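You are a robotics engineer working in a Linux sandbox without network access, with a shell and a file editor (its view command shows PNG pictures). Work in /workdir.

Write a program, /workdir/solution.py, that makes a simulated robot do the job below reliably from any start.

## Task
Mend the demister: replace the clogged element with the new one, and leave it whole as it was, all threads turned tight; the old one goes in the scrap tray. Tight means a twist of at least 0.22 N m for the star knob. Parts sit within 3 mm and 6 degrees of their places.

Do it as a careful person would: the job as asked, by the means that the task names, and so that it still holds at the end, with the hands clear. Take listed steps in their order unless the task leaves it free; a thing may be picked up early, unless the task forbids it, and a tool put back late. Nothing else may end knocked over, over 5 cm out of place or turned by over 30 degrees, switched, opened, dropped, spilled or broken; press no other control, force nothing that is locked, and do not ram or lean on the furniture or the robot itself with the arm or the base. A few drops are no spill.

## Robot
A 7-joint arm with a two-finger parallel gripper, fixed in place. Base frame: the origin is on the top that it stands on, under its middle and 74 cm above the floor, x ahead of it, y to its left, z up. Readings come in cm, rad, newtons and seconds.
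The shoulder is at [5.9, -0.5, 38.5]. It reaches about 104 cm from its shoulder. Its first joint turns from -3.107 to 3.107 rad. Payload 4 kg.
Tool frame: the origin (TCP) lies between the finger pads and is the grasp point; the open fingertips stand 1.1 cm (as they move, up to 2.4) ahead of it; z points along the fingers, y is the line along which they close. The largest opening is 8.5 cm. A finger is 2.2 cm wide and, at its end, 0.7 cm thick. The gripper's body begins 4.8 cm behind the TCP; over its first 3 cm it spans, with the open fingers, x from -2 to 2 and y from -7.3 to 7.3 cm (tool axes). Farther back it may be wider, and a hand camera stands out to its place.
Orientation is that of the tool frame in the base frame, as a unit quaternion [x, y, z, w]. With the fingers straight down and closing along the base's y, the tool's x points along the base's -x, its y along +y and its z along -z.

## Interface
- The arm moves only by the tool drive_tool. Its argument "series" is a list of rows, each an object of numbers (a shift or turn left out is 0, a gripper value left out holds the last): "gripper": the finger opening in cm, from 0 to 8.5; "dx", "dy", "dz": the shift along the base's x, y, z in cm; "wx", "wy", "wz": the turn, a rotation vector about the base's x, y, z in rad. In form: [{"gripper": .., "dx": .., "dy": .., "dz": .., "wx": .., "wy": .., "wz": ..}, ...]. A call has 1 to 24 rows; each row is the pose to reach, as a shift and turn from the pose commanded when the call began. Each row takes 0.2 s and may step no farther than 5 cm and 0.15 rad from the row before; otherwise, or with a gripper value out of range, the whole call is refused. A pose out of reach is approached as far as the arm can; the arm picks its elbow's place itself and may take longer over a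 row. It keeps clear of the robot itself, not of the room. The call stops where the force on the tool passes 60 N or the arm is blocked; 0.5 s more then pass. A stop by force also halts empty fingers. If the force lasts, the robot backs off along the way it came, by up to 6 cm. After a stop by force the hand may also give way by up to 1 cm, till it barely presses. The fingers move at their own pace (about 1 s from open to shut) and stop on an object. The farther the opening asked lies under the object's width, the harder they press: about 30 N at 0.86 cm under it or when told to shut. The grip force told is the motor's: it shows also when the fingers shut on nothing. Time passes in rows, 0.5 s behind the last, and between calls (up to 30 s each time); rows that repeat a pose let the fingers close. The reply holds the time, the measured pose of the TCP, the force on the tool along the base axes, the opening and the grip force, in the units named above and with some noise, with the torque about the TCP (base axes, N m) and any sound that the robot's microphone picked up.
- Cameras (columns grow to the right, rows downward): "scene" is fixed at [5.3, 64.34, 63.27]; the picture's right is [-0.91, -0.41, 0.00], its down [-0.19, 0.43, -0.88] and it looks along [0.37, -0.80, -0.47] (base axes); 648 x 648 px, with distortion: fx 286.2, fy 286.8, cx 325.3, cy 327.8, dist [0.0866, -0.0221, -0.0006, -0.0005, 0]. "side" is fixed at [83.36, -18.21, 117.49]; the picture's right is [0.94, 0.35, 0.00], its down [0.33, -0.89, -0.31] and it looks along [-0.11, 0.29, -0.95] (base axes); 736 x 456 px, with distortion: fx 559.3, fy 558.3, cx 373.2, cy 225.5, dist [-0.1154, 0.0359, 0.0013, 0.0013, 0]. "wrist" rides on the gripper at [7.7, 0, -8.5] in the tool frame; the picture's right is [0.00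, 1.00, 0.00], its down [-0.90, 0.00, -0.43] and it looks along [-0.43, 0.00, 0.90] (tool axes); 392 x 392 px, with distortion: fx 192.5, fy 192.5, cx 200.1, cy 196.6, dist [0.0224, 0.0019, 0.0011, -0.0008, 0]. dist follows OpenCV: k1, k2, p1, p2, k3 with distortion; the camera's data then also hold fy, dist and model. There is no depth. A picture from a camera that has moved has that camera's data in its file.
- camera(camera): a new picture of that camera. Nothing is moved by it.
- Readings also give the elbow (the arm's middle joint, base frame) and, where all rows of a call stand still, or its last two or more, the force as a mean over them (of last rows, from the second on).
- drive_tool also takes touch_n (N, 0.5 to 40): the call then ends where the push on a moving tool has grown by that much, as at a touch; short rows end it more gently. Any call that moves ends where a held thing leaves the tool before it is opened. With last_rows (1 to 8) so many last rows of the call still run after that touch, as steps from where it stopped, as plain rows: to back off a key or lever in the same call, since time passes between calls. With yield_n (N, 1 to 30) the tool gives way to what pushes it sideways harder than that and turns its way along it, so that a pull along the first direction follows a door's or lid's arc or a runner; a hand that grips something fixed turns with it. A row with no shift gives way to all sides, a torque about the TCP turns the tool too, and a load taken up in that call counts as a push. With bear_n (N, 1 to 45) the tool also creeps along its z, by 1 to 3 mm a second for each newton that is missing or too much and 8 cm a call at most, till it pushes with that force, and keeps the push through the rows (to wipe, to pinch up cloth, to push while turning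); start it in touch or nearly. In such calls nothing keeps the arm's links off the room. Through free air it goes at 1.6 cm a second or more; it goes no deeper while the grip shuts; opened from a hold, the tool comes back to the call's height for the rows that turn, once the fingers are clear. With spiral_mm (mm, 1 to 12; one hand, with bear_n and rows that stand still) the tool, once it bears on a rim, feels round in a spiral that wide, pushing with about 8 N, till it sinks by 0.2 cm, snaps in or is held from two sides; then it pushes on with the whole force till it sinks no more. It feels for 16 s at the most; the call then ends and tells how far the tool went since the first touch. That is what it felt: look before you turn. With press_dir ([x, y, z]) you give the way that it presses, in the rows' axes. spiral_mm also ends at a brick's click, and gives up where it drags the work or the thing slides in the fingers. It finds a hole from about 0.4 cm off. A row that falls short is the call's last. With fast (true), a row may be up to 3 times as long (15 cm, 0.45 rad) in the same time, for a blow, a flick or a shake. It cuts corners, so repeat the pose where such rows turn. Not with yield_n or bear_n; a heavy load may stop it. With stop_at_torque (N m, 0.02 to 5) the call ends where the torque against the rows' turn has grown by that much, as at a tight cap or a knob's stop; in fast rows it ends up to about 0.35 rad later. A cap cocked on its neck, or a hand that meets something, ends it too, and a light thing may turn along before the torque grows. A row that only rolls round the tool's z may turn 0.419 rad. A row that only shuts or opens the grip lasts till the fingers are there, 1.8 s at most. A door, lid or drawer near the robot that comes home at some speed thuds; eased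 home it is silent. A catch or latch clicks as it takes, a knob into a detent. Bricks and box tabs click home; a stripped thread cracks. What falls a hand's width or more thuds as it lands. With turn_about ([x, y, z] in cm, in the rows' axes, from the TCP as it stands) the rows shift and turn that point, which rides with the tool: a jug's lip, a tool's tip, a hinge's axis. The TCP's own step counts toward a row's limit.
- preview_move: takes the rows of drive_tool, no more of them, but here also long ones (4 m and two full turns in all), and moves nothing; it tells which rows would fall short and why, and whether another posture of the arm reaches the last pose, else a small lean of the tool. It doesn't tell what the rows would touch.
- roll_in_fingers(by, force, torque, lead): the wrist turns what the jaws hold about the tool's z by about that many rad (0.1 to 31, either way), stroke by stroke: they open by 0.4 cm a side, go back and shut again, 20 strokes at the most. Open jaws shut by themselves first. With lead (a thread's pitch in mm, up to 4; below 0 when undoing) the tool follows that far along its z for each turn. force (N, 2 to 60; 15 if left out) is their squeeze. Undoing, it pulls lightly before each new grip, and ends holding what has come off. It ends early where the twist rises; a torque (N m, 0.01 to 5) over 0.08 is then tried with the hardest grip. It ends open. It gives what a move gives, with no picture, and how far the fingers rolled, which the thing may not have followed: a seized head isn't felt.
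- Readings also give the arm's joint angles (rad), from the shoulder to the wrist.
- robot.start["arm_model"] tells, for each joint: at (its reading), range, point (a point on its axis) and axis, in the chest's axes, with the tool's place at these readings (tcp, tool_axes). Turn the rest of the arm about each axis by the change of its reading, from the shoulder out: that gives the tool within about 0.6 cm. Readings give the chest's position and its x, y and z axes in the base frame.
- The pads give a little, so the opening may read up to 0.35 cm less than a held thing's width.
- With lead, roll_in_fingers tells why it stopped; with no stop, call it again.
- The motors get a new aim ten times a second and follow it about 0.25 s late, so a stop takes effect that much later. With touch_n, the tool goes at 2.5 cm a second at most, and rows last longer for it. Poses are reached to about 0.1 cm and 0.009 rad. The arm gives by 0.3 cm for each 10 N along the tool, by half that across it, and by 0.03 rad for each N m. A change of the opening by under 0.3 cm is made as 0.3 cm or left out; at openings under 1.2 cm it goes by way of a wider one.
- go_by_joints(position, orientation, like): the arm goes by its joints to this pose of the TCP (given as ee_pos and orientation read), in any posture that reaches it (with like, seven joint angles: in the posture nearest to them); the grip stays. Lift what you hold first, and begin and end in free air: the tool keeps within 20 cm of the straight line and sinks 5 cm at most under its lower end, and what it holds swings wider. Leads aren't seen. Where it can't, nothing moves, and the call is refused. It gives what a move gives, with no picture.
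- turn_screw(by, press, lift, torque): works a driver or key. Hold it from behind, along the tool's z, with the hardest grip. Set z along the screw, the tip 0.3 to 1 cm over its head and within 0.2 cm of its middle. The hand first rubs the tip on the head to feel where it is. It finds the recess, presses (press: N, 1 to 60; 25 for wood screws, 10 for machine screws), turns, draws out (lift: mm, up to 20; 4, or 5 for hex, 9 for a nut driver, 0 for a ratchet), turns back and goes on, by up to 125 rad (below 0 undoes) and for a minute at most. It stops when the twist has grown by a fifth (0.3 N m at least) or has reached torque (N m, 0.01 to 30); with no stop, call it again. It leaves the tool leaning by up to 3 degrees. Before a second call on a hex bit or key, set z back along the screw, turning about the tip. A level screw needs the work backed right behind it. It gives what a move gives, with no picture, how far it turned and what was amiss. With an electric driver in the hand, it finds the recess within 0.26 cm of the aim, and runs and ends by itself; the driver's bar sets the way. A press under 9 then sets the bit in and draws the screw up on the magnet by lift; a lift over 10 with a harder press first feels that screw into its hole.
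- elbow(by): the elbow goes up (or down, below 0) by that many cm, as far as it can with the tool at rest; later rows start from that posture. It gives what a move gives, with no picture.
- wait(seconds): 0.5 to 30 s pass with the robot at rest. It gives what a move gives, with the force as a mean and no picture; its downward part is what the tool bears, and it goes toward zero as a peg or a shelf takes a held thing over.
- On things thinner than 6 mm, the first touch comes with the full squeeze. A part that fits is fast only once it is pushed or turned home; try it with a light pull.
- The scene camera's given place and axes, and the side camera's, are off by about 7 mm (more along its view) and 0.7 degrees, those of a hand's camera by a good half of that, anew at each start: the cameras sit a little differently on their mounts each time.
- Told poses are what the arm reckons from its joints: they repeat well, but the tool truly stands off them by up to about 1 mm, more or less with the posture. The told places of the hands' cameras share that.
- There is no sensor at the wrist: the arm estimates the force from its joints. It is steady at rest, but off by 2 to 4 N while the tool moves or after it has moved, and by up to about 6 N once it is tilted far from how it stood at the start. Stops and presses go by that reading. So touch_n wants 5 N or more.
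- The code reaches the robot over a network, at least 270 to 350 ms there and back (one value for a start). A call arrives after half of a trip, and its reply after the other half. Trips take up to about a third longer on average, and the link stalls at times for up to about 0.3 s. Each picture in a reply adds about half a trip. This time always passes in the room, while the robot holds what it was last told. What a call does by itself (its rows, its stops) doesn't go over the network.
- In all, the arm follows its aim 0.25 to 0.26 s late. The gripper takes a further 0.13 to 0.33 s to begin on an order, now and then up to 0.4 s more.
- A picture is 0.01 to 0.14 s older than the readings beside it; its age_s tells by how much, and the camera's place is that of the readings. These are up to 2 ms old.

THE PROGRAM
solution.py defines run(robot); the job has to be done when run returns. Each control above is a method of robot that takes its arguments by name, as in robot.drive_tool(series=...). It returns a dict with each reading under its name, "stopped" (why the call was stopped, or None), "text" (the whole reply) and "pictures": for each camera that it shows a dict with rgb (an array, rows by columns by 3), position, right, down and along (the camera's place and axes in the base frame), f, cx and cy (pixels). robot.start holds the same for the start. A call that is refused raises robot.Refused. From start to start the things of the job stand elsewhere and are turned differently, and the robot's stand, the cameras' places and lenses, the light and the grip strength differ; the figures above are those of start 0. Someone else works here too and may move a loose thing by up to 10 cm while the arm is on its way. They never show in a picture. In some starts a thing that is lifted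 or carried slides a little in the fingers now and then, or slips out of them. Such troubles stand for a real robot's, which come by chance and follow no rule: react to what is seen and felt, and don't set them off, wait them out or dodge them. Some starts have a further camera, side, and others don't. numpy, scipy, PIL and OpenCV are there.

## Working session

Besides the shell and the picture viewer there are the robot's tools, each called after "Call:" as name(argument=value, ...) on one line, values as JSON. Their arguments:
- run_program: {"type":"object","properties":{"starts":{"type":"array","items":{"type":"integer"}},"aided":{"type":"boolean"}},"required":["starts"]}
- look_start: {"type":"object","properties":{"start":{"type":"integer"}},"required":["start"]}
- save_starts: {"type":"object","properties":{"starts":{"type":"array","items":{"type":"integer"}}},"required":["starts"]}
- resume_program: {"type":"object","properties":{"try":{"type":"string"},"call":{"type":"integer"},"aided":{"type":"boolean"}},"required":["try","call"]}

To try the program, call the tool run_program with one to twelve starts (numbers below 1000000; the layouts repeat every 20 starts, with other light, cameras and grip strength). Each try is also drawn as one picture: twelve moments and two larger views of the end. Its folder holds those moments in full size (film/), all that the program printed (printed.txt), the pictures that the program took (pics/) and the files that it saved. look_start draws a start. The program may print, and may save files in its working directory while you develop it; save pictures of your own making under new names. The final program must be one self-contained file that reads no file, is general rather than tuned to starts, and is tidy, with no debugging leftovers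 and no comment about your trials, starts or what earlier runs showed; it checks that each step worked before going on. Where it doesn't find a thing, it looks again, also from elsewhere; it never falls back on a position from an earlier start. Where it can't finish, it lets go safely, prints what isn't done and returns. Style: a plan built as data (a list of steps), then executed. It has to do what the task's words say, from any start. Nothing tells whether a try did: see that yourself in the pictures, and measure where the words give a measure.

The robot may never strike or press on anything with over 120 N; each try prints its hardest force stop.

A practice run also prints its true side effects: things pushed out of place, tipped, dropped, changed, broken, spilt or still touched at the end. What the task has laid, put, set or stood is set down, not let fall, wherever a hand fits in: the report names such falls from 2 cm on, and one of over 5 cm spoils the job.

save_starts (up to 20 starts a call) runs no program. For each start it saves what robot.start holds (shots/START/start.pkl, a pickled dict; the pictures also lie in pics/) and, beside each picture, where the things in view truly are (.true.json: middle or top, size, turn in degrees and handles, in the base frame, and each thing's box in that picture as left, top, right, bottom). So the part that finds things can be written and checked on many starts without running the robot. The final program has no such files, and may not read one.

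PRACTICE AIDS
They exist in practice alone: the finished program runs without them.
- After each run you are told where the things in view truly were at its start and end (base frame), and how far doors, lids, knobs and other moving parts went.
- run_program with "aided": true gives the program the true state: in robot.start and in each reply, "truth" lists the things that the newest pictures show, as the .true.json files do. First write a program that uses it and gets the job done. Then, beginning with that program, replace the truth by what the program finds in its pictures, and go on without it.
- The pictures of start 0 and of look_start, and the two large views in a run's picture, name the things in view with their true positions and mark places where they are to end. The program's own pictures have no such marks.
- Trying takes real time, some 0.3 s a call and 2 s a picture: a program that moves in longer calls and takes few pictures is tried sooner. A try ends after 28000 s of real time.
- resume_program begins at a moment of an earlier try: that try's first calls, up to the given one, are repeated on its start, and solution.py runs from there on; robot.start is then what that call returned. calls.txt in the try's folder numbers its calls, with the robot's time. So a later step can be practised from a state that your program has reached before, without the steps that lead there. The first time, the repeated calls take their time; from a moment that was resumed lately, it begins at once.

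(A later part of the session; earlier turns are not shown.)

View /tmp/side_rest.png

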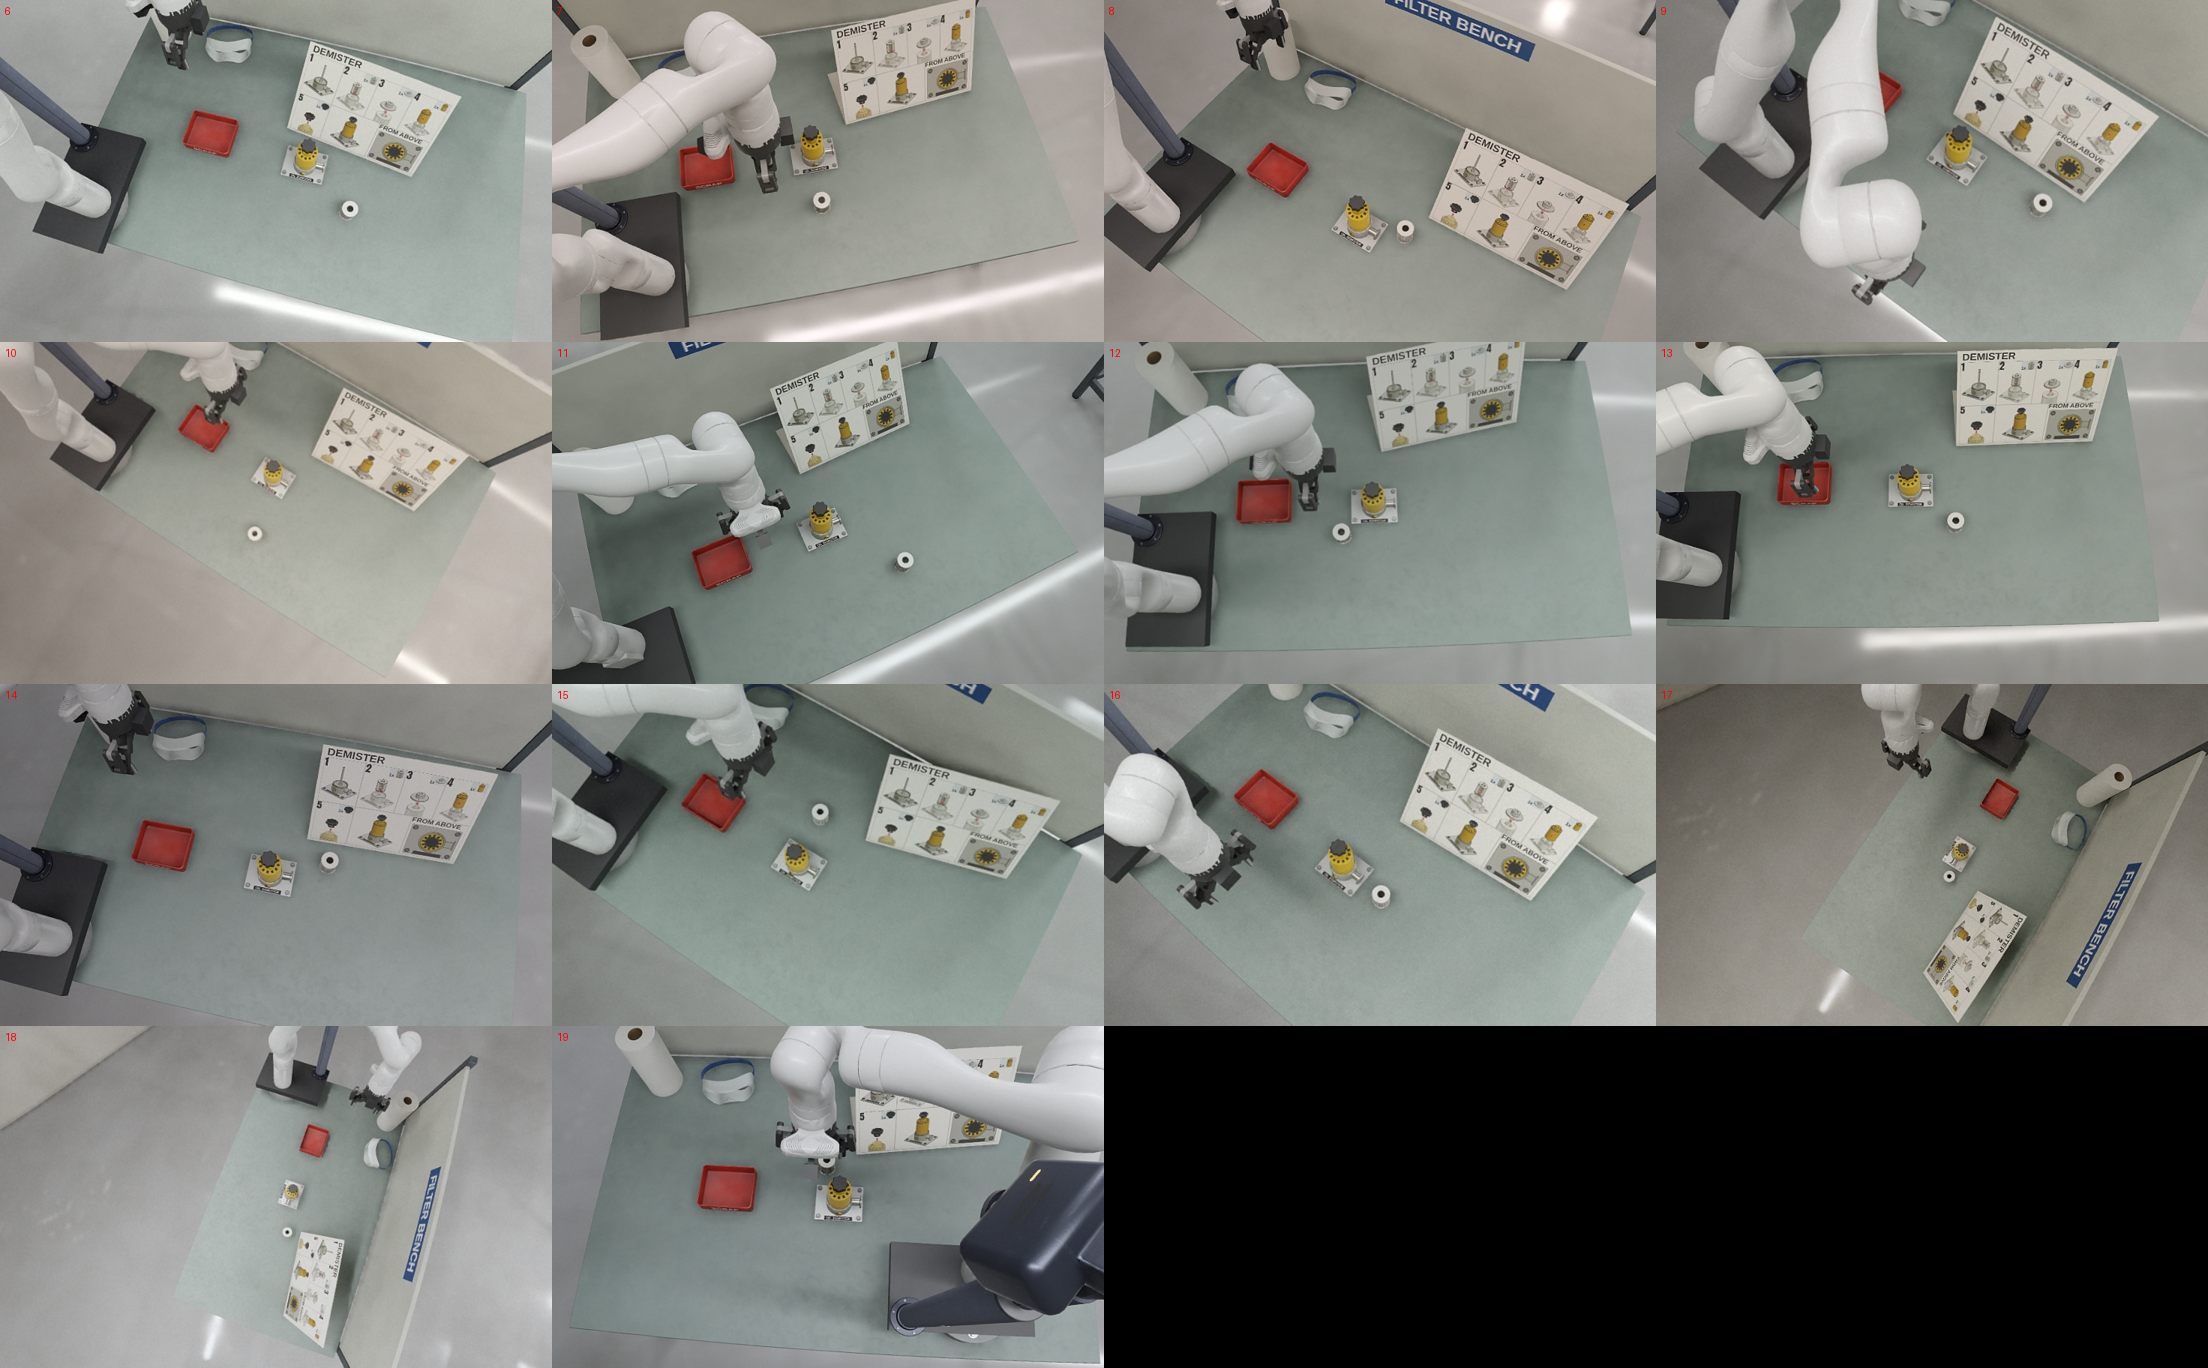

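```bash
cd /workdir; python3 -c "
import pickle,numpy as np
for s in range(20):
    d=pickle.load(open(f'shots/{s}/start.pkl','rb'))
    p=d['ee_pos']
    print(s,p,round(np.arctan2(p[1],p[0]-6),2),d['joint angles'],d['elbow'], d['arm_model']['point'][0], d['pictures']['wrist']['f'])
"
python3 -c "
from PIL import Image
import pickle
d=pickle.load(open('/workdir/shots/3/start.pkl','rb'))
a=Image.fromarray(d['pictures']['scene']['rgb']).crop((380,150,580,350)).resize((700,700),Image.LANCZOS)
d=pickle.load(open('/workdir/shots/4/start.pkl','rb'))
b=Image.fromarray(d['pictures']['scene']['rgb']).crop((300,90,500,290)).resize((700,700),Image.LANCZOS)
W=Image.new('RGB',(1400,700));W.paste(a,(0,0));W.paste(b,(700,0));W.save('/tmp/a.png')"
```

```text
0 [44.68, -21.55, 38.17] -0.51 [-0.171, 0.358, 0.485, 1.531, -0.171, 1.295, -2.464] [20.69, -3.21, 77.8] [6.0, 0.0, -12.83] 192.5
1 [15.58, 43.21, 43.71] 1.35 [1.396, 0.316, 0.066, 1.377, -0.019, 1.452, 1.812] [8.81, 12.79, 78.5] [6.0, 0.0, -12.83] 192.5
2 [44.9, -9.88, 40.21] -0.25 [0.457, 0.307, 0.953, 1.625, -0.255, 1.342, -2.609] [18.19, 5.09, 78.41] [6.0, 0.0, -12.83] 192.5
3 [53.39, -10.14, 37.58] -0.21 [0.309, 0.532, 0.873, 1.407, -0.407, 1.389, -2.574] [27.0, 5.89, 74.5] [6.0, 0.0, -12.83] 192.5
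4 [45.89, 3.55, 37.9] 0.09 [2.288, -0.719, 1.538, 1.688, 0.721, 1.503, 2.321] [24.79, -19.8, 70.59] [6.0, 0.0, -12.83] 192.5
5 [17.96, 42.32, 39.19] 1.3 [1.246, 0.332, -0.065, 1.501, 0.021, 1.309, 1.827] [10.9, 12.79, 78.31] [6.0, 0.0, -12.83] 192.5
6 [31.16, 33.79, 43.29] 0.93 [0.888, 0.269, -0.051, 1.457, 0.014, 1.417, 2.201] [13.4, 8.33, 79.1] [6.0, 0.0, -12.83] 192.5
7 [40.61, 10.62, 45.48] 0.3 [-0.661, 0.354, -1.326, 1.546, 0.344, 1.51, 2.47] [16.39, -9.41, 78.2] [6.0, 0.0, -12.83] 192.5
8 [15.86, 43.1, 38.16] 1.35 [1.243, 0.347, -0.143, 1.518, 0.052, 1.279, 1.749] [11.11, 13.29, 78.1] [6.0, 0.0, -12.83] 192.5
9 [48.0, -3.74, 37.12] -0.09 [0.789, 0.665, 1.518, 1.641, -0.668, 1.484, -2.356] [25.48, 18.0, 71.2] [6.0, 0.0, -12.83] 192.5
10 [45.37, 26.67, 39.36] 0.6 [0.398, 0.433, -0.304, 1.367, 0.127, 1.361, 2.438] [22.29, 6.3, 76.8] [6.0, 0.0, -12.83] 192.5
11 [13.78, -43.86, 35.09] -1.4 [-1.321, 0.372, 0.108, 1.58, -0.042, 1.192, -1.703] [9.3, -15.0, 77.7] [6.0, 0.0, -12.83] 192.5
12 [44.12, 20.35, 36.97] 0.49 [0.024, 0.407, -0.672, 1.564, 0.262, 1.264, 2.405] [22.31, -0.31, 77.31] [6.0, 0.0, -12.83] 192.5
13 [42.76, 16.84, 39.9] 0.43 [-0.045, 0.305, -0.635, 1.583, 0.185, 1.314, 2.527] [18.28, -1.22, 78.69] [6.0, 0.0, -12.83] 192.5
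14 [28.13, 38.06, 43.73] 1.04 [1.082, 0.307, 0.059, 1.388, -0.019, 1.445, 2.119] [12.51, 10.99, 78.6] [6.0, 0.0, -12.83] 192.5
15 [44.8, 29.1, 42.32] 0.64 [0.496, 0.436, -0.237, 1.257, 0.099, 1.459, 2.419] [21.81, 7.91, 76.7] [6.0, 0.0, -12.83] 192.5
16 [49.99, 7.08, 36.56] 0.16 [-0.405, 0.501, -0.876, 1.524, 0.393, 1.3, 2.625] [23.78, -8.48, 75.59] [6.0, 0.0, -12.83] 192.5
17 [48.16, -2.36, 44.46] -0.06 [-0.827, 0.583, -1.368, 1.398, 0.571, 1.606, 2.662] [20.58, -17.4, 74.01] [6.0, 0.0, -12.83] 192.5
18 [22.36, 40.18, 34.69] 1.18 [1.107, 0.354, -0.105, 1.623, 0.042, 1.164, 1.92] [13.01, 12.8, 78.0] [6.0, 0.0, -12.83] 192.5
19 [23.39, 39.62, 36.36] 1.16 [1.08, 0.337, -0.103, 1.59, 0.037, 1.215, 1.951] [13.01, 12.0, 78.2] [6.0, 0.0, -12.83] 192.5
```

View /tmp/a.png

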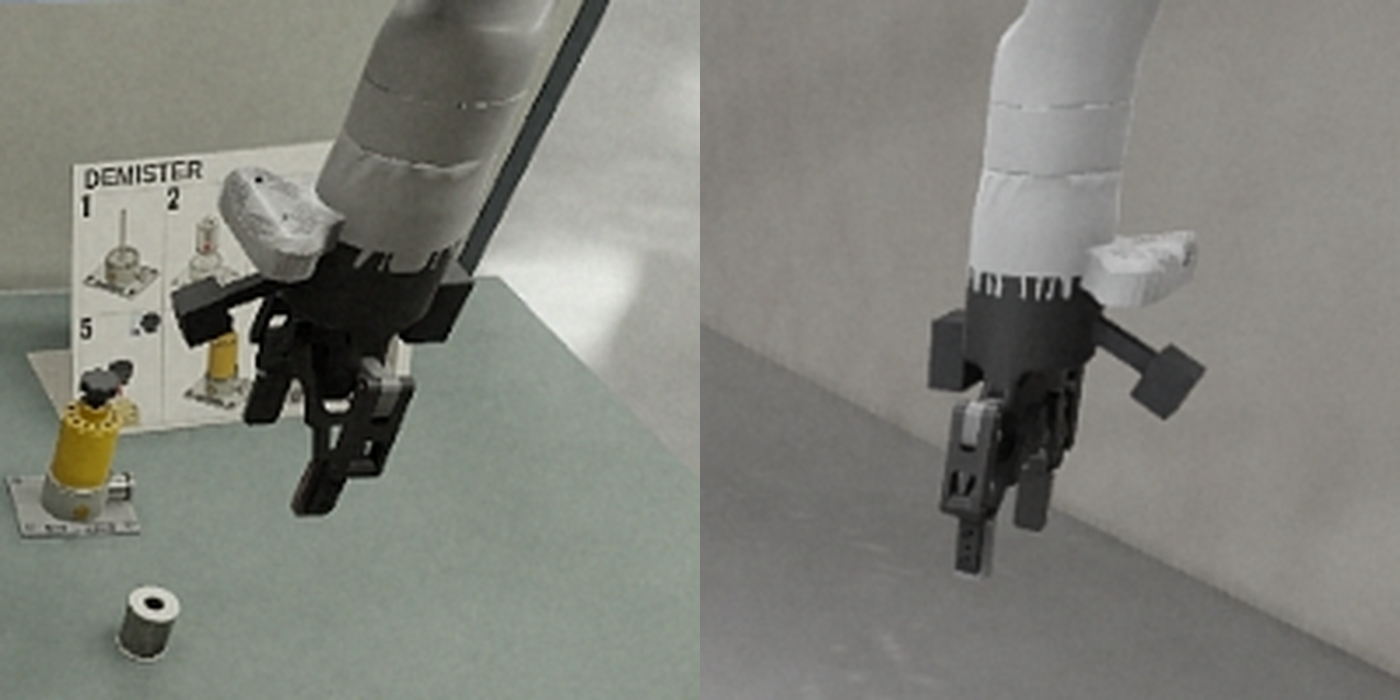

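```bash
mkdir -p /workdir/dev; cd /workdir/dev; cat > xlib.py <<'EOF'
import numpy as np, pickle, cv2
from scipy.spatial.transform import Rotation as Rot

def down(yaw):
    c,s=np.cos(yaw),np.sin(yaw)
    return np.array([[c,s,0],[s,-c,0],[0,0,-1.]])
def wrap(a): return (a+np.pi)%(2*np.pi)-np.pi
class Arm:
    def __init__(s,robot):
        s.r=robot; s.n=0; s.take(robot.start)
    def take(s,o):
        s.o=o
        if 'ee_pos' in o:
            s.p=np.array(o['ee_pos'],float); s.R=Rot.from_quat(o['orientation']).as_matrix(); s.q=np.array(o['joint angles'])
        return o
    @property
    def yaw(s): return np.arctan2(s.R[1,0],s.R[0,0])
    def say(s,tag):
        o=s.o
        print(tag,'t',o.get('t'),'p',s.p,'rv',np.round(Rot.from_matrix(s.R@down(s.yaw).T).as_rotvec(),3),'yaw %.3f'%s.yaw,'q7',s.q[6],'F',o.get('wrist_force'),'T',o.get('wrist_torque'),'gap',o.get('finger_gap'),o.get('grasp_force'),'stop',o.get('stopped'),list(o.get('pictures',{})))
    def move(s,p=None,turn=0.,g=None,step=4.,hold=0,R=None,**kw):
        p=s.p if p is None else np.array(p,float)
        y0=s.yaw
        Rg=down(y0+turn) if R is None else R
        tilt=Rot.from_matrix((down(y0) if R is None else R)@s.R.T)
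        d=p-s.p
        n=int(max(1,np.ceil(np.linalg.norm(d)/step),np.ceil((abs(turn)+tilt.magnitude())/0.14)))
        if n>24-hold or abs(turn)>3:
            s.move(s.p+d/2,turn/2,g,step); return s.move(p,turn/2,g,step,hold,**kw)
        rows=[]
        for i in range(1,n+1):
            f=i/n
            w=(Rot.from_rotvec([0,0,turn*f])*Rot.from_rotvec(tilt.as_rotvec()*f)).as_rotvec()
            r=dict(zip(('dx','dy','dz','wx','wy','wz'),map(float,[*(d*f),*w])))
            if g is not None: r['gripper']=g
            rows.append(r)
        rows+=[rows[-1]]*hold
        return s.take(s.r.drive_tool(series=rows,**kw))
    def grip(s,g): return s.take(s.r.drive_tool(series=[{'gripper':g}]))
    def shot(s,name,cam='wrist'):
        o=s.r.camera(camera=cam)
        pic=o['pictures'][cam]
        pickle.dump({'pic':pic,'p':s.p,'R':s.R,'truth':o.get('truth')},open(f'{name}.pkl','wb'))
        return o
def tr(o,name):
    t=o['truth']
    if isinstance(t,dict): t=t['things']
    for x in t:
        if x['name']==name: return x
EOF
cat > e1.py <<'EOF'
def run(robot):
    A=Arm(robot)
    print(robot.start['truth'])
    k=np.array(tr(robot.start,'star knob')['centre'])
    az=np.arctan2(k[1],k[0]-6)
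    A.move([k[0],k[1],36],turn=az-A.q[6]*0-(-np.pi)); A.say('over'); print(A.o['text'])
    A.move([k[0],k[1],30]); A.say('over')
    o=A.shot('a30'); print(o['text'], o.keys())
    A.move([k[0],k[1],21]); A.say('over'); A.shot('a21')
    A.move([k[0],k[1],16.3]); A.say('at'); A.shot('a16')
    A.move([k[0],k[1],16.3]); A.say('at')
    for i in range(4):
        o=A.take(robot.roll_in_fingers(by=-15,lead=-1.25,force=20,torque=1.0)); A.say('roll'); print(o['text'])
        A.shot('r%d'%i); print(tr(A.r.camera(camera='side'),'star knob'))
        if o['finger_gap']<4.3 and o['grasp_force']>3: break
EOF
cat xlib.py e1.py > ../solution.py
```

```text
(no output)
```

Call:
run_program(starts=[0], aided=true)

```text
start 0: the program ran to its end; ended at 221 s after 18 calls; force stops 0; side effects: fl knob is still touched; picture: runs/002_start0/film.png
truly, at the start (base frame, cm): element middle [85.9, 12.0, 3.0], turned 29.0 degrees; filter hood middle [60.0, 19.0, 9.5], turned 0.0 degrees; star knob middle [60.0, 19.0, 15.7], turned 0.0 degrees; scrap tray top [29.0, 21.0, 0.4], turned 0.0 degrees
truly, at the end (base frame, cm): element middle [85.9, 12.0, 3.0], turned 29.0 degrees; filter hood middle [60.0, 19.0, 9.5], turned 0.0 degrees; star knob middle [60.0, 19.0, 16.9], turned 11.0 degrees; scrap tray top [29.0, 21.0, 0.4], turned 0.0 degrees; scrap tray middle [29.0, 21.0, 2.0], turned 0.0 degrees; leaflet middle [89.2, 45.5, 13.3], turned 16.0 degrees
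p [59.88 18.98 16.21] rv [-0.006 -0.001  0.   ] yaw 0.338 q7 -0.202 F [-0.4, 1.3, -1.1] T [-0.08, -0.13, 0.05] gap 8.52 0.0 stop None []
at t 13.6 p [60.05 19.02 16.42] rv [ 0.002  0.002 -0.   ] yaw 0.338 q7 -0.194 F [-1.9, 0.3, -0.4] T [0.05, -0.26, 0.03] gap 8.52 0.0 stop None []
roll t 90.3 p [60.01 19.03 16.68] rv [-0.012 -0.008 -0.   ] yaw 2.770 q7 1.993 F [-1.4, -0.3, 0.1] T [0.16, -0.21, -0.03] gap 6.09 0.1 stop None []
t: 90.3
ee_pos: [60.01, 19.03, 16.68]
orientation: [0.185, 0.983, -0.005, 0.005]
wrist_force: [-1.4, -0.3, 0.1]
mean force: [-1.51, -0.27, 0.17]
wrist_torque: [0.16, -0.21, -0.03]
finger_gap: 6.09
grasp_force: 0.1
joint angles: [0.014, 0.965, -0.663, 1.328, 0.635, 1.059, 1.993]
elbow: [40.41, -0.21, 62.81]
chest position: [0.0, 0.0, 38.45]
chest axes: [[1.0, 0.0, 0.0], [0.0, 1.0, 0.0], [0.0, 0.0, 1.0]]
fingers rolled: -14.992
strokes: 6
{'name': 'star knob', 'centre': [60.0, 19.0, 16.0], 'size': [4.2, 4.2, 2.7], 'yaw': 140.0, 'tilt': 0, 'foot_top_z': [14.6, 17.3]}
roll t 165.9 p [60.01 19.03 16.95] rv [0.01  0.003 0.   ] yaw -2.630 q7 2.81 F [-0.1, -0.5, -0.3] T [0.14, -0.04, 0.01] gap 6.09 0.0 stop None []
t: 165.9
ee_pos: [60.01, 19.03, 16.95]
orientation: [-0.253, 0.967, 0.005, 0.0]
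wrist_force: [-0.1, -0.5, -0.3]
mean force: [-0.16, -0.56, -0.34]
wrist_torque: [0.14, -0.04, 0.01]
finger_gap: 6.09
grasp_force: 0.0
joint angles: [-0.065, 1.019, -0.827, 1.321, 0.759, 1.122, 2.81]
elbow: [41.49, -3.0, 61.0]
chest position: [0.0, 0.0, 38.45]
chest axes: [[1.0, 0.0, 0.0], [0.0, 1.0, 0.0], [0.0, 0.0, 1.0]]
fingers rolled: -13.439
strokes: 5
{'name': 'star knob', 'centre': [60.0, 19.0, 16.2], 'size': [4.2, 4.2, 2.7], 'yaw': -169.0, 'tilt': 0, 'foot_top_z': [14.9, 17.6]}
roll t 220.2 p [60.08 19.02 17.61] rv [ 0.005  0.003 -0.   ] yaw -2.632 q7 2.817 F [-1.4, 0.2, -0.1] T [0.03, -0.2, -0.01] gap 4.17 29.4 stop it has come off its thread and is still held []
t: 220.2
ee_pos: [60.08, 19.02, 17.61]
orientation: [-0.252, 0.968, 0.003, -0.001]
wrist_force: [-1.4, 0.2, -0.1]
wrist_torque: [0.03, -0.2, -0.01]
finger_gap: 4.17
grasp_force: 29.4
joint angles: [-0.058, 1.007, -0.822, 1.311, 0.745, 1.136, 2.817]
elbow: [41.2, -2.79, 61.39]
chest position: [0.0, 0.0, 38.45]
chest axes: [[1.0, 0.0, 0.0], [0.0, 1.0, 0.0], [0.0, 0.0, 1.0]]
fingers rolled: -9.425
strokes: 4
stopped: it has come off its thread and is still held
{'name': 'star knob', 'centre': [60.0, 19.0, 16.9], 'size': [4.2, 4.2, 2.7], 'yaw': 11.0, 'tilt': 0, 'foot_top_z': [15.5, 18.3]}
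```

```bash
cd /workdir/runs/002_start0; ls . pics; cat calls.txt; head -40 printed.txt; cat > /workdir/dev/mont.py <<'EOF'
import sys,pickle
from PIL import Image, ImageDraw
def load(f):
    if f.endswith('.pkl'): return Image.fromarray(pickle.load(open(f,'rb'))['pic']['rgb'])
    return Image.open(f).convert('RGB')
sc=float(sys.argv[1]); nc=int(sys.argv[2]); fs=sys.argv[3:]
ims=[load(f) for f in fs]
w=int(max(i.width for i in ims)*sc); h=int(max(i.height for i in ims)*sc)
W=Image.new('RGB',(w*nc,h*((len(ims)+nc-1)//nc)))
for i,im in enumerate(ims):
    im=im.resize((int(im.width*sc),int(im.height*sc)),Image.LANCZOS); ImageDraw.Draw(im).text((4,4),fs[i][-28:],fill=(255,0,255))
    W.paste(im,((i%nc)*w,(i//nc)*h))
W.save('/tmp/m.png')
EOF
python3 /workdir/dev/mont.py 1.6 3 a30.pkl a21.pkl a16.pkl r0.pkl r1.pkl r2.pkl
```

```text
.:
a16.pkl
a21.pkl
a30.pkl
calls.txt
film
film.png
pics
printed.txt
r0.pkl
r1.pkl
r2.pkl
solution.py

pics:
000_scene.json
000_scene.png
000_side.json
000_side.png
000_wrist.json
000_wrist.png
005_wrist.json
005_wrist.png
007_wrist.json
007_wrist.png
010_wrist.json
010_wrist.png
014_wrist.json
014_wrist.png
015_side.json
015_side.png
018_wrist.json
018_wrist.png
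019_side.json
019_side.png
022_wrist.json
022_wrist.png
023_side.json
023_side.png
1 3.3 s drive_tool
2 6.9 s drive_tool
3 8.2 s drive_tool
4 8.5 s camera
5 10.1 s drive_tool
6 10.5 s camera
7 12.0 s drive_tool
8 12.3 s camera
9 13.6 s drive_tool
10 90.3 s roll_in_fingers
11 90.7 s camera
12 91.2 s camera
13 165.9 s roll_in_fingers
14 166.3 s camera
15 166.8 s camera
16 220.2 s roll_in_fingers
17 220.5 s camera
18 221.1 s camera
[{'name': 'element', 'centre': [85.9, 12.0, 3.0], 'size': [4.6, 4.6, 6.0], 'yaw': 29.0, 'tilt': 0, 'foot_top_z': [0.0, 6.0]}, {'name': 'filter hood', 'centre': [60.0, 19.0, 9.5], 'size': [6.0, 6.0, 9.7], 'yaw': 0.0, 'tilt': 0, 'foot_top_z': [4.6, 14.3]}, {'name': 'star knob', 'centre': [60.0, 19.0, 15.7], 'size': [4.2, 4.2, 2.7], 'yaw': 0.0, 'tilt': 0, 'foot_top_z': [14.3, 17.0]}, {'name': 'scrap tray', 'top': [29.0, 21.0, 0.4], 'size': [14.0, 11.0], 'yaw': 0.0}]
over t 6.9 p [60.   18.95 35.96] rv [-0.006 -0.001  0.   ] yaw 0.338 q7 -0.143 F [0.2, 0.6, 1.0] T [0.01, 0.07, 0.01] gap 8.52 0.0 stop None []
t: 6.9
ee_pos: [60.0, 18.95, 35.96]
orientation: [0.986, 0.168, 0.0, 0.003]
wrist_force: [0.2, 0.6, 1.0]
wrist_torque: [0.01, 0.07, 0.01]
finger_gap: 8.52
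grasp_force: 0.0
joint angles: [0.175, 0.7, -0.356, 1.033, 0.232, 1.445, -0.143]
elbow: [32.58, 4.1, 70.8]
joints allow a turn about the tool's z of: [3.316, -3.491]
chest position: [0.0, 0.0, 38.45]
chest axes: [[1.0, 0.0001, 0.0], [-0.0001, 1.0, 0.0], [0.0, 0.0, 1.0]]
over t 8.2 p [60.03 18.98 30.13] rv [ 0.004 -0.001  0.   ] yaw 0.338 q7 -0.157 F [1.0, 0.2, 0.5] T [-0.07, 0.12, -0.05] gap 8.52 0.2 stop None []
taken dict_keys(['stopped', 'text', 'taken', 'truth', 'pictures'])
over t 10.1 p [60.08 19.02 20.96] rv [ 0.004  0.003 -0.   ] yaw 0.338 q7 -0.182 F [-0.4, -0.6, 0.8] T [0.17, -0.11, -0.11] gap 8.52 0.1 stop None []
at t 12.0 p [59.88 18.98 16.21] rv [-0.006 -0.001  0.   ] yaw 0.338 q7 -0.202 F [-0.4, 1.3, -1.1] T [-0.08, -0.13, 0.05] gap 8.52 0.0 stop None []
at t 13.6 p [60.05 19.02 16.42] rv [ 0.002  0.002 -0.   ] yaw 0.338 q7 -0.194 F [-1.9, 0.3, -0.4] T [0.05, -0.26, 0.03] gap 8.52 0.0 stop None []
roll t 90.3 p [60.01 19.03 16.68] rv [-0.012 -0.008 -0.   ] yaw 2.770 q7 1.993 F [-1.4, -0.3, 0.1] T [0.16, -0.21, -0.03] gap 6.09 0.1 stop None []
t: 90.3
ee_pos: [60.01, 19.03, 16.68]
orientation: [0.185, 0.983, -0.005, 0.005]
wrist_force: [-1.4, -0.3, 0.1]
mean force: [-1.51, -0.27, 0.17]
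wrist_torque: [0.16, -0.21, -0.03]
finger_gap: 6.09
grasp_force: 0.1
joint angles: [0.014, 0.965, -0.663, 1.328, 0.635, 1.059, 1.993]
elbow: [40.41, -0.21, 62.81]
chest position: [0.0, 0.0, 38.45]
chest axes: [[1.0, 0.0, 0.0], [0.0, 1.0, 0.0], [0.0, 0.0, 1.0]]
fingers rolled: -14.992
strokes: 6
{'name': 'star knob', 'centre': [60.0, 19.0, 16.0], 'size': [4.2, 4.2, 2.7], 'yaw': 140.0, 'tilt': 0, 'foot_top_z': [14.6, 17.3]}
roll t 165.9 p [60.01 19.03 16.95] rv [0.01  0.003 0.   ] yaw -2.630 q7 2.81 F [-0.1, -0.5, -0.3] T [0.14, -0.04, 0.01] gap 6.09 0.0 stop None []
t: 165.9
ee_pos: [60.01, 19.03, 16.95]
orientation: [-0.253, 0.967, 0.005, 0.0]
wrist_force: [-0.1, -0.5, -0.3]
```

View /tmp/m.png

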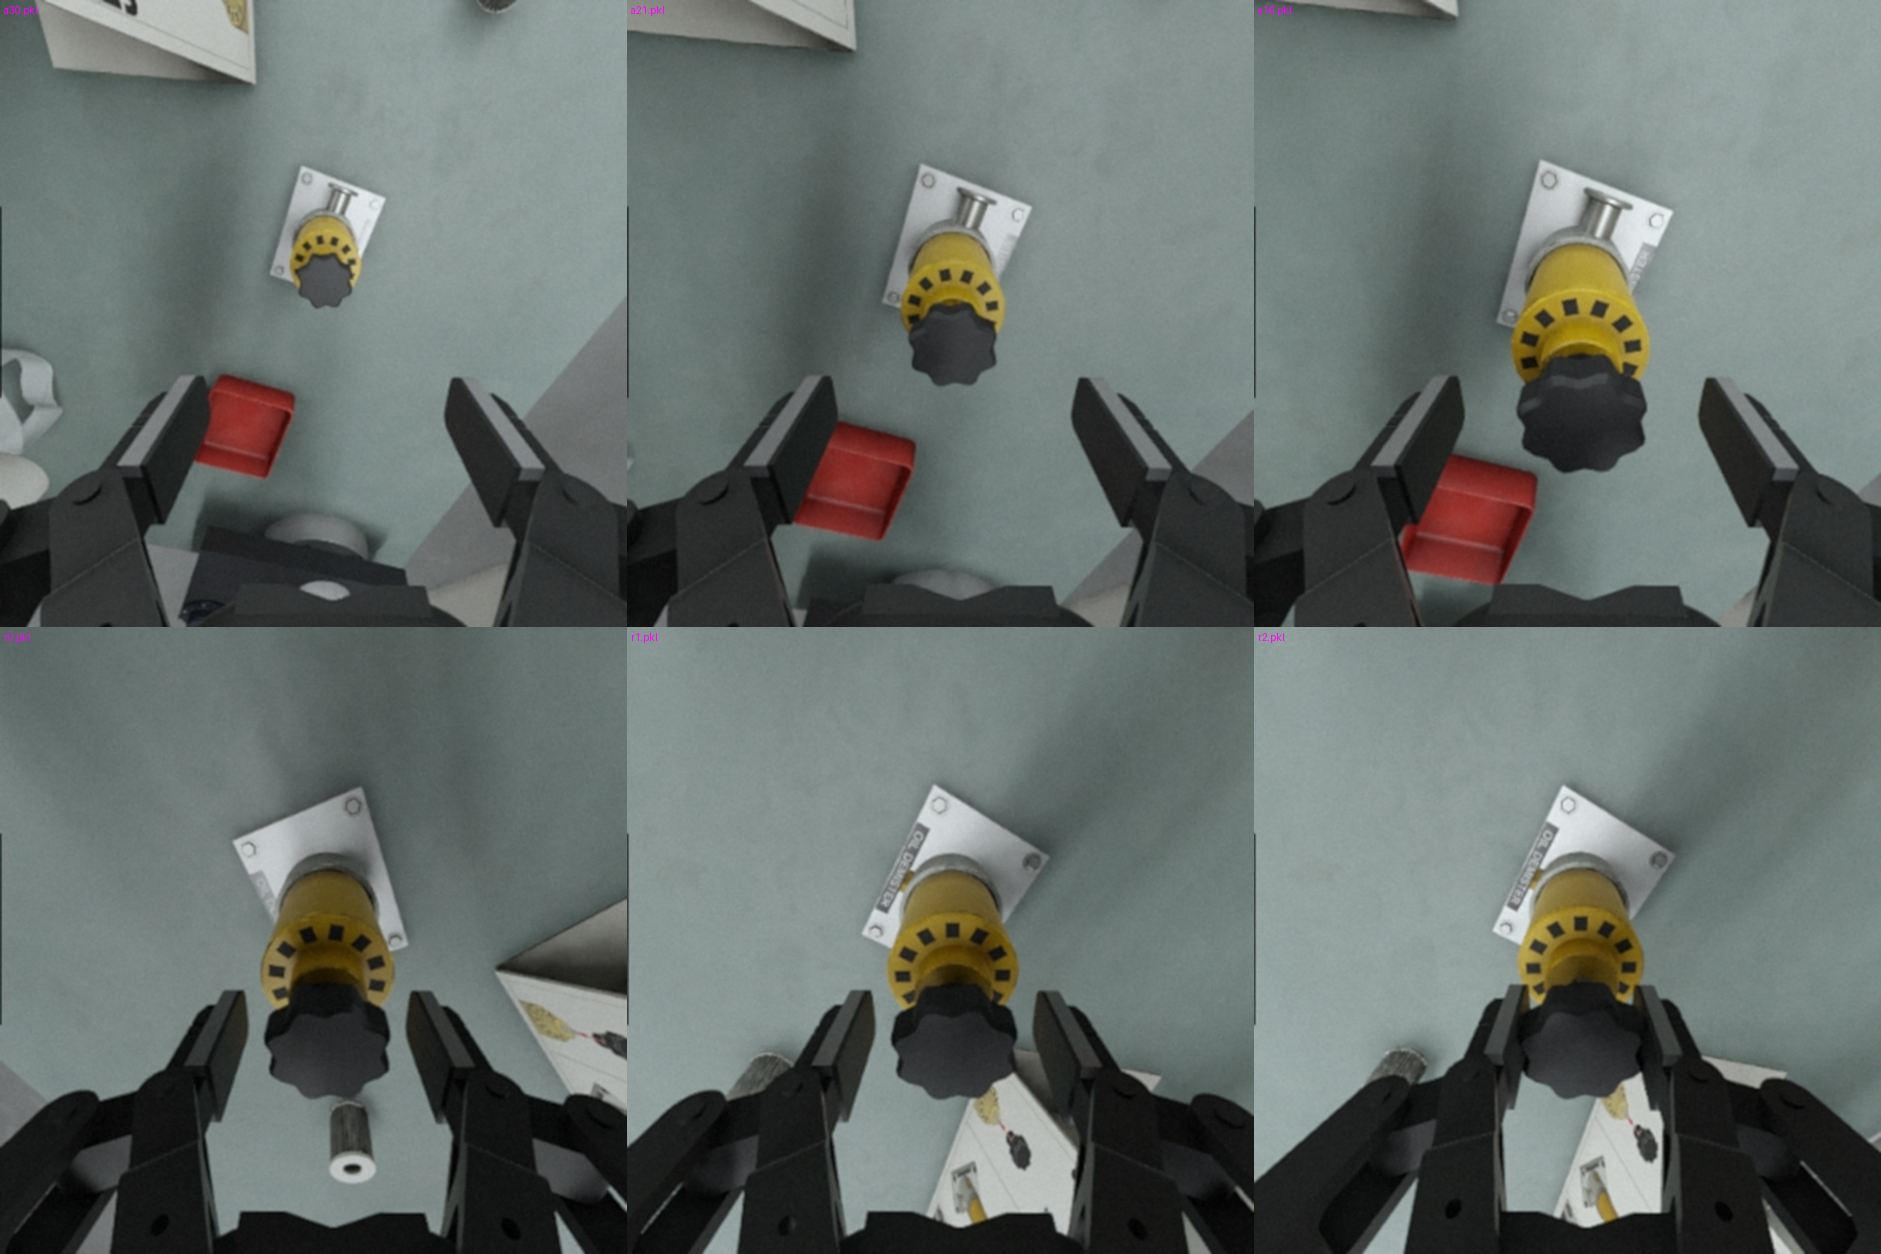

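```bash
cd /workdir/dev; cat > e2.py <<'EOF'
def run(robot):
    A=Arm(robot)
    A.take(robot.wait(seconds=0.5)); A.say('s')
    k=np.array([60.,19.]); az=.338
    def show(tag):
        for c in ('side','wrist'):
            o=A.shot(tag+c,c)
        print(tag,[(t['name'],t.get('centre'),t['size'],t.get('foot_top_z'),t.get('tilt')) for t in o['truth']])
    A.move([*k,24],step=1.5); A.say('up')
    A.move([*k,24],turn=az-(A.yaw%(2*np.pi))); A.say('turned'); show('kheld')
    A.move([48,5,24]); A.move([48,5,4]); A.say('low')
    A.move([48,5,1.0],step=.4,touch_n=6); A.say('touch'); print(A.o['text'])
    A.grip(6.5); A.move([48,5,8]); show('kpark');A.move([48,5,24],g=8.5)
    A.move([*k,24]); show('hood24')
    A.move([*k,18]); show('hood18')
    A.move([*k,11.5]); A.say('hood'); show('hood11')
    A.grip(5.2); A.say('gr');
    A.move([*k,25],step=1.5); A.say('up'); show('hoodup')
    A.move([60,3,25]); show('hoodaway'); A.move([60,3,9]);
    A.move([60,3,5.5],step=.4,touch_n=6); A.say('touch'); print(A.o['text'])
    A.grip(8.5); A.move([60,3,16]); show('hpark'); A.move([60,3,24])
    A.move([*k,24]); show('in24')
    A.move([*k,17]); show('in17')
    A.move([*k,13]); show('in13')
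    A.move([*k,22]);
    A.move([k[0]-8*np.cos(az),k[1]-8*np.sin(az),19]);show('top')
    R=Rot.from_rotvec(np.array([-np.sin(az),np.cos(az),0])*0.7).as_matrix()@down(az)
    A.move([k[0]+5*np.cos(az),k[1]+5*np.sin(az),21]);
    A.move([k[0]+5*np.cos(az),k[1]+5*np.sin(az),14],R=R);show('obl')
EOF
cat xlib.py e2.py > ../solution.py
```

```text
(no output)
```

Call:
resume_program(try="runs/002_start0", call=16, aided=true)

```text
start 0: the program ran to its end; ended at 286 s after 54 calls; force stops 0; side effects: none; picture: runs/003_start0/film.png
truly, at the start (base frame, cm): element middle [85.9, 12.0, 3.0], turned 29.0 degrees; filter hood middle [60.0, 19.0, 9.5], turned 0.0 degrees; star knob middle [60.0, 19.0, 15.7], turned 0.0 degrees; scrap tray top [29.0, 21.0, 0.4], turned 0.0 degrees
truly, at the end (base frame, cm): element middle [85.9, 12.0, 3.0], turned 29.0 degrees; baffle disc middle [60.0, 19.0, 11.4], turned 0.0 degrees; filter hood middle [60.0, 2.9, 4.9], turned 0.0 degrees; star knob middle [48.0, 5.0, 1.4], turned -178.0 degrees; clogged element middle [60.0, 19.0, 7.6], turned 0.0 degrees; scrap tray top [29.0, 21.0, 0.4], turned 0.0 degrees; leaflet middle [89.2, 45.5, 13.3], turned 16.0 degrees; scrap tray middle [29.0, 21.0, 2.0], turned 0.0 degrees
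.0, 19.0, 11.4], [4.6, 4.6, 1.6], [10.6, 12.2], 0), ('filter hood', [60.0, 2.9, 4.9], [6.0, 6.0, 9.7], [0.0, 9.7], 0), ('star knob', [48.0, 5.0, 1.4], [4.2, 4.2, 2.7], [0.0, 2.7], 0), ('clogged element', [60.0, 19.0, 7.6], [4.6, 4.6, 6.0], [4.6, 10.6], 0), ('scrap tray', None, [14.0, 11.0], None, None), ('scrap tray', [29.0, 21.0, 2.0], [15.0, 12.0, 4.0], [0.0, 4.0], 0), ('leaflet', [89.2, 45.5, 13.3], [42.0, 19.3, 26.5], [0.0, 26.5], 0)]
in17 [('element', [85.9, 12.0, 3.0], [4.6, 4.6, 6.0], [0.0, 6.0], 0), ('baffle disc', [60.0, 19.0, 11.4], [4.6, 4.6, 1.6], [10.6, 12.2], 0), ('filter hood', [60.0, 2.9, 4.9], [6.0, 6.0, 9.7], [0.0, 9.7], 0), ('star knob', [48.0, 5.0, 1.4], [4.2, 4.2, 2.7], [0.0, 2.7], 0), ('clogged element', [60.0, 19.0, 7.6], [4.6, 4.6, 6.0], [4.6, 10.6], 0), ('scrap tray', None, [14.0, 11.0], None, None), ('scrap tray', [29.0, 21.0, 2.0], [15.0, 12.0, 4.0], [0.0, 4.0], 0), ('leaflet', [89.2, 45.5, 13.3], [42.0, 19.3, 26.5], [0.0, 26.5], 0)]
in13 [('element', [85.9, 12.0, 3.0], [4.6, 4.6, 6.0], [0.0, 6.0], 0), ('baffle disc', [60.0, 19.0, 11.4], [4.6, 4.6, 1.6], [10.6, 12.2], 0), ('filter hood', [60.0, 2.9, 4.9], [6.0, 6.0, 9.7], [0.0, 9.7], 0), ('star knob', [48.0, 5.0, 1.4], [4.2, 4.2, 2.7], [0.0, 2.7], 0), ('clogged element', [60.0, 19.0, 7.6], [4.6, 4.6, 6.0], [4.6, 10.6], 0), ('scrap tray', None, [14.0, 11.0], None, None), ('scrap tray', [29.0, 21.0, 2.0], [15.0, 12.0, 4.0], [0.0, 4.0], 0), ('leaflet', [89.2, 45.5, 13.3], [42.0, 19.3, 26.5], [0.0, 26.5], 0)]
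top [('element', [85.9, 12.0, 3.0], [4.6, 4.6, 6.0], [0.0, 6.0], 0), ('baffle disc', [60.0, 19.0, 11.4], [4.6, 4.6, 1.6], [10.6, 12.2], 0), ('filter hood', [60.0, 2.9, 4.9], [6.0, 6.0, 9.7], [0.0, 9.7], 0), ('star knob', [48.0, 5.0, 1.4], [4.2, 4.2, 2.7], [0.0, 2.7], 0), ('clogged element', [60.0, 19.0, 7.6], [4.6, 4.6, 6.0], [4.6, 10.6], 0), ('scrap tray', None, [14.0, 11.0], None, None), ('scrap tray', [29.0, 21.0, 2.0], [15.0, 12.0, 4.0], [0.0, 4.0], 0)]
obl [('element', [85.9, 12.0, 3.0], [4.6, 4.6, 6.0], [0.0, 6.0], 0), ('baffle disc', [60.0, 19.0, 11.4], [4.6, 4.6, 1.6], [10.6, 12.2], 0), ('filter hood', [60.0, 2.9, 4.9], [6.0, 6.0, 9.7], [0.0, 9.7], 0), ('star knob', [48.0, 5.0, 1.4], [4.2, 4.2, 2.7], [0.0, 2.7], 0), ('clogged element', [60.0, 19.0, 7.6], [4.6, 4.6, 6.0], [4.6, 10.6], 0), ('scrap tray', None, [14.0, 11.0], None, None), ('leaflet', [89.2, 45.5, 13.3], [42.0, 19.3, 26.5], [0.0, 26.5], 0), ('scrap tray', [29.0, 21.0, 2.0], [15.0, 12.0, 4.0], [0.0, 4.0], 0)]
```

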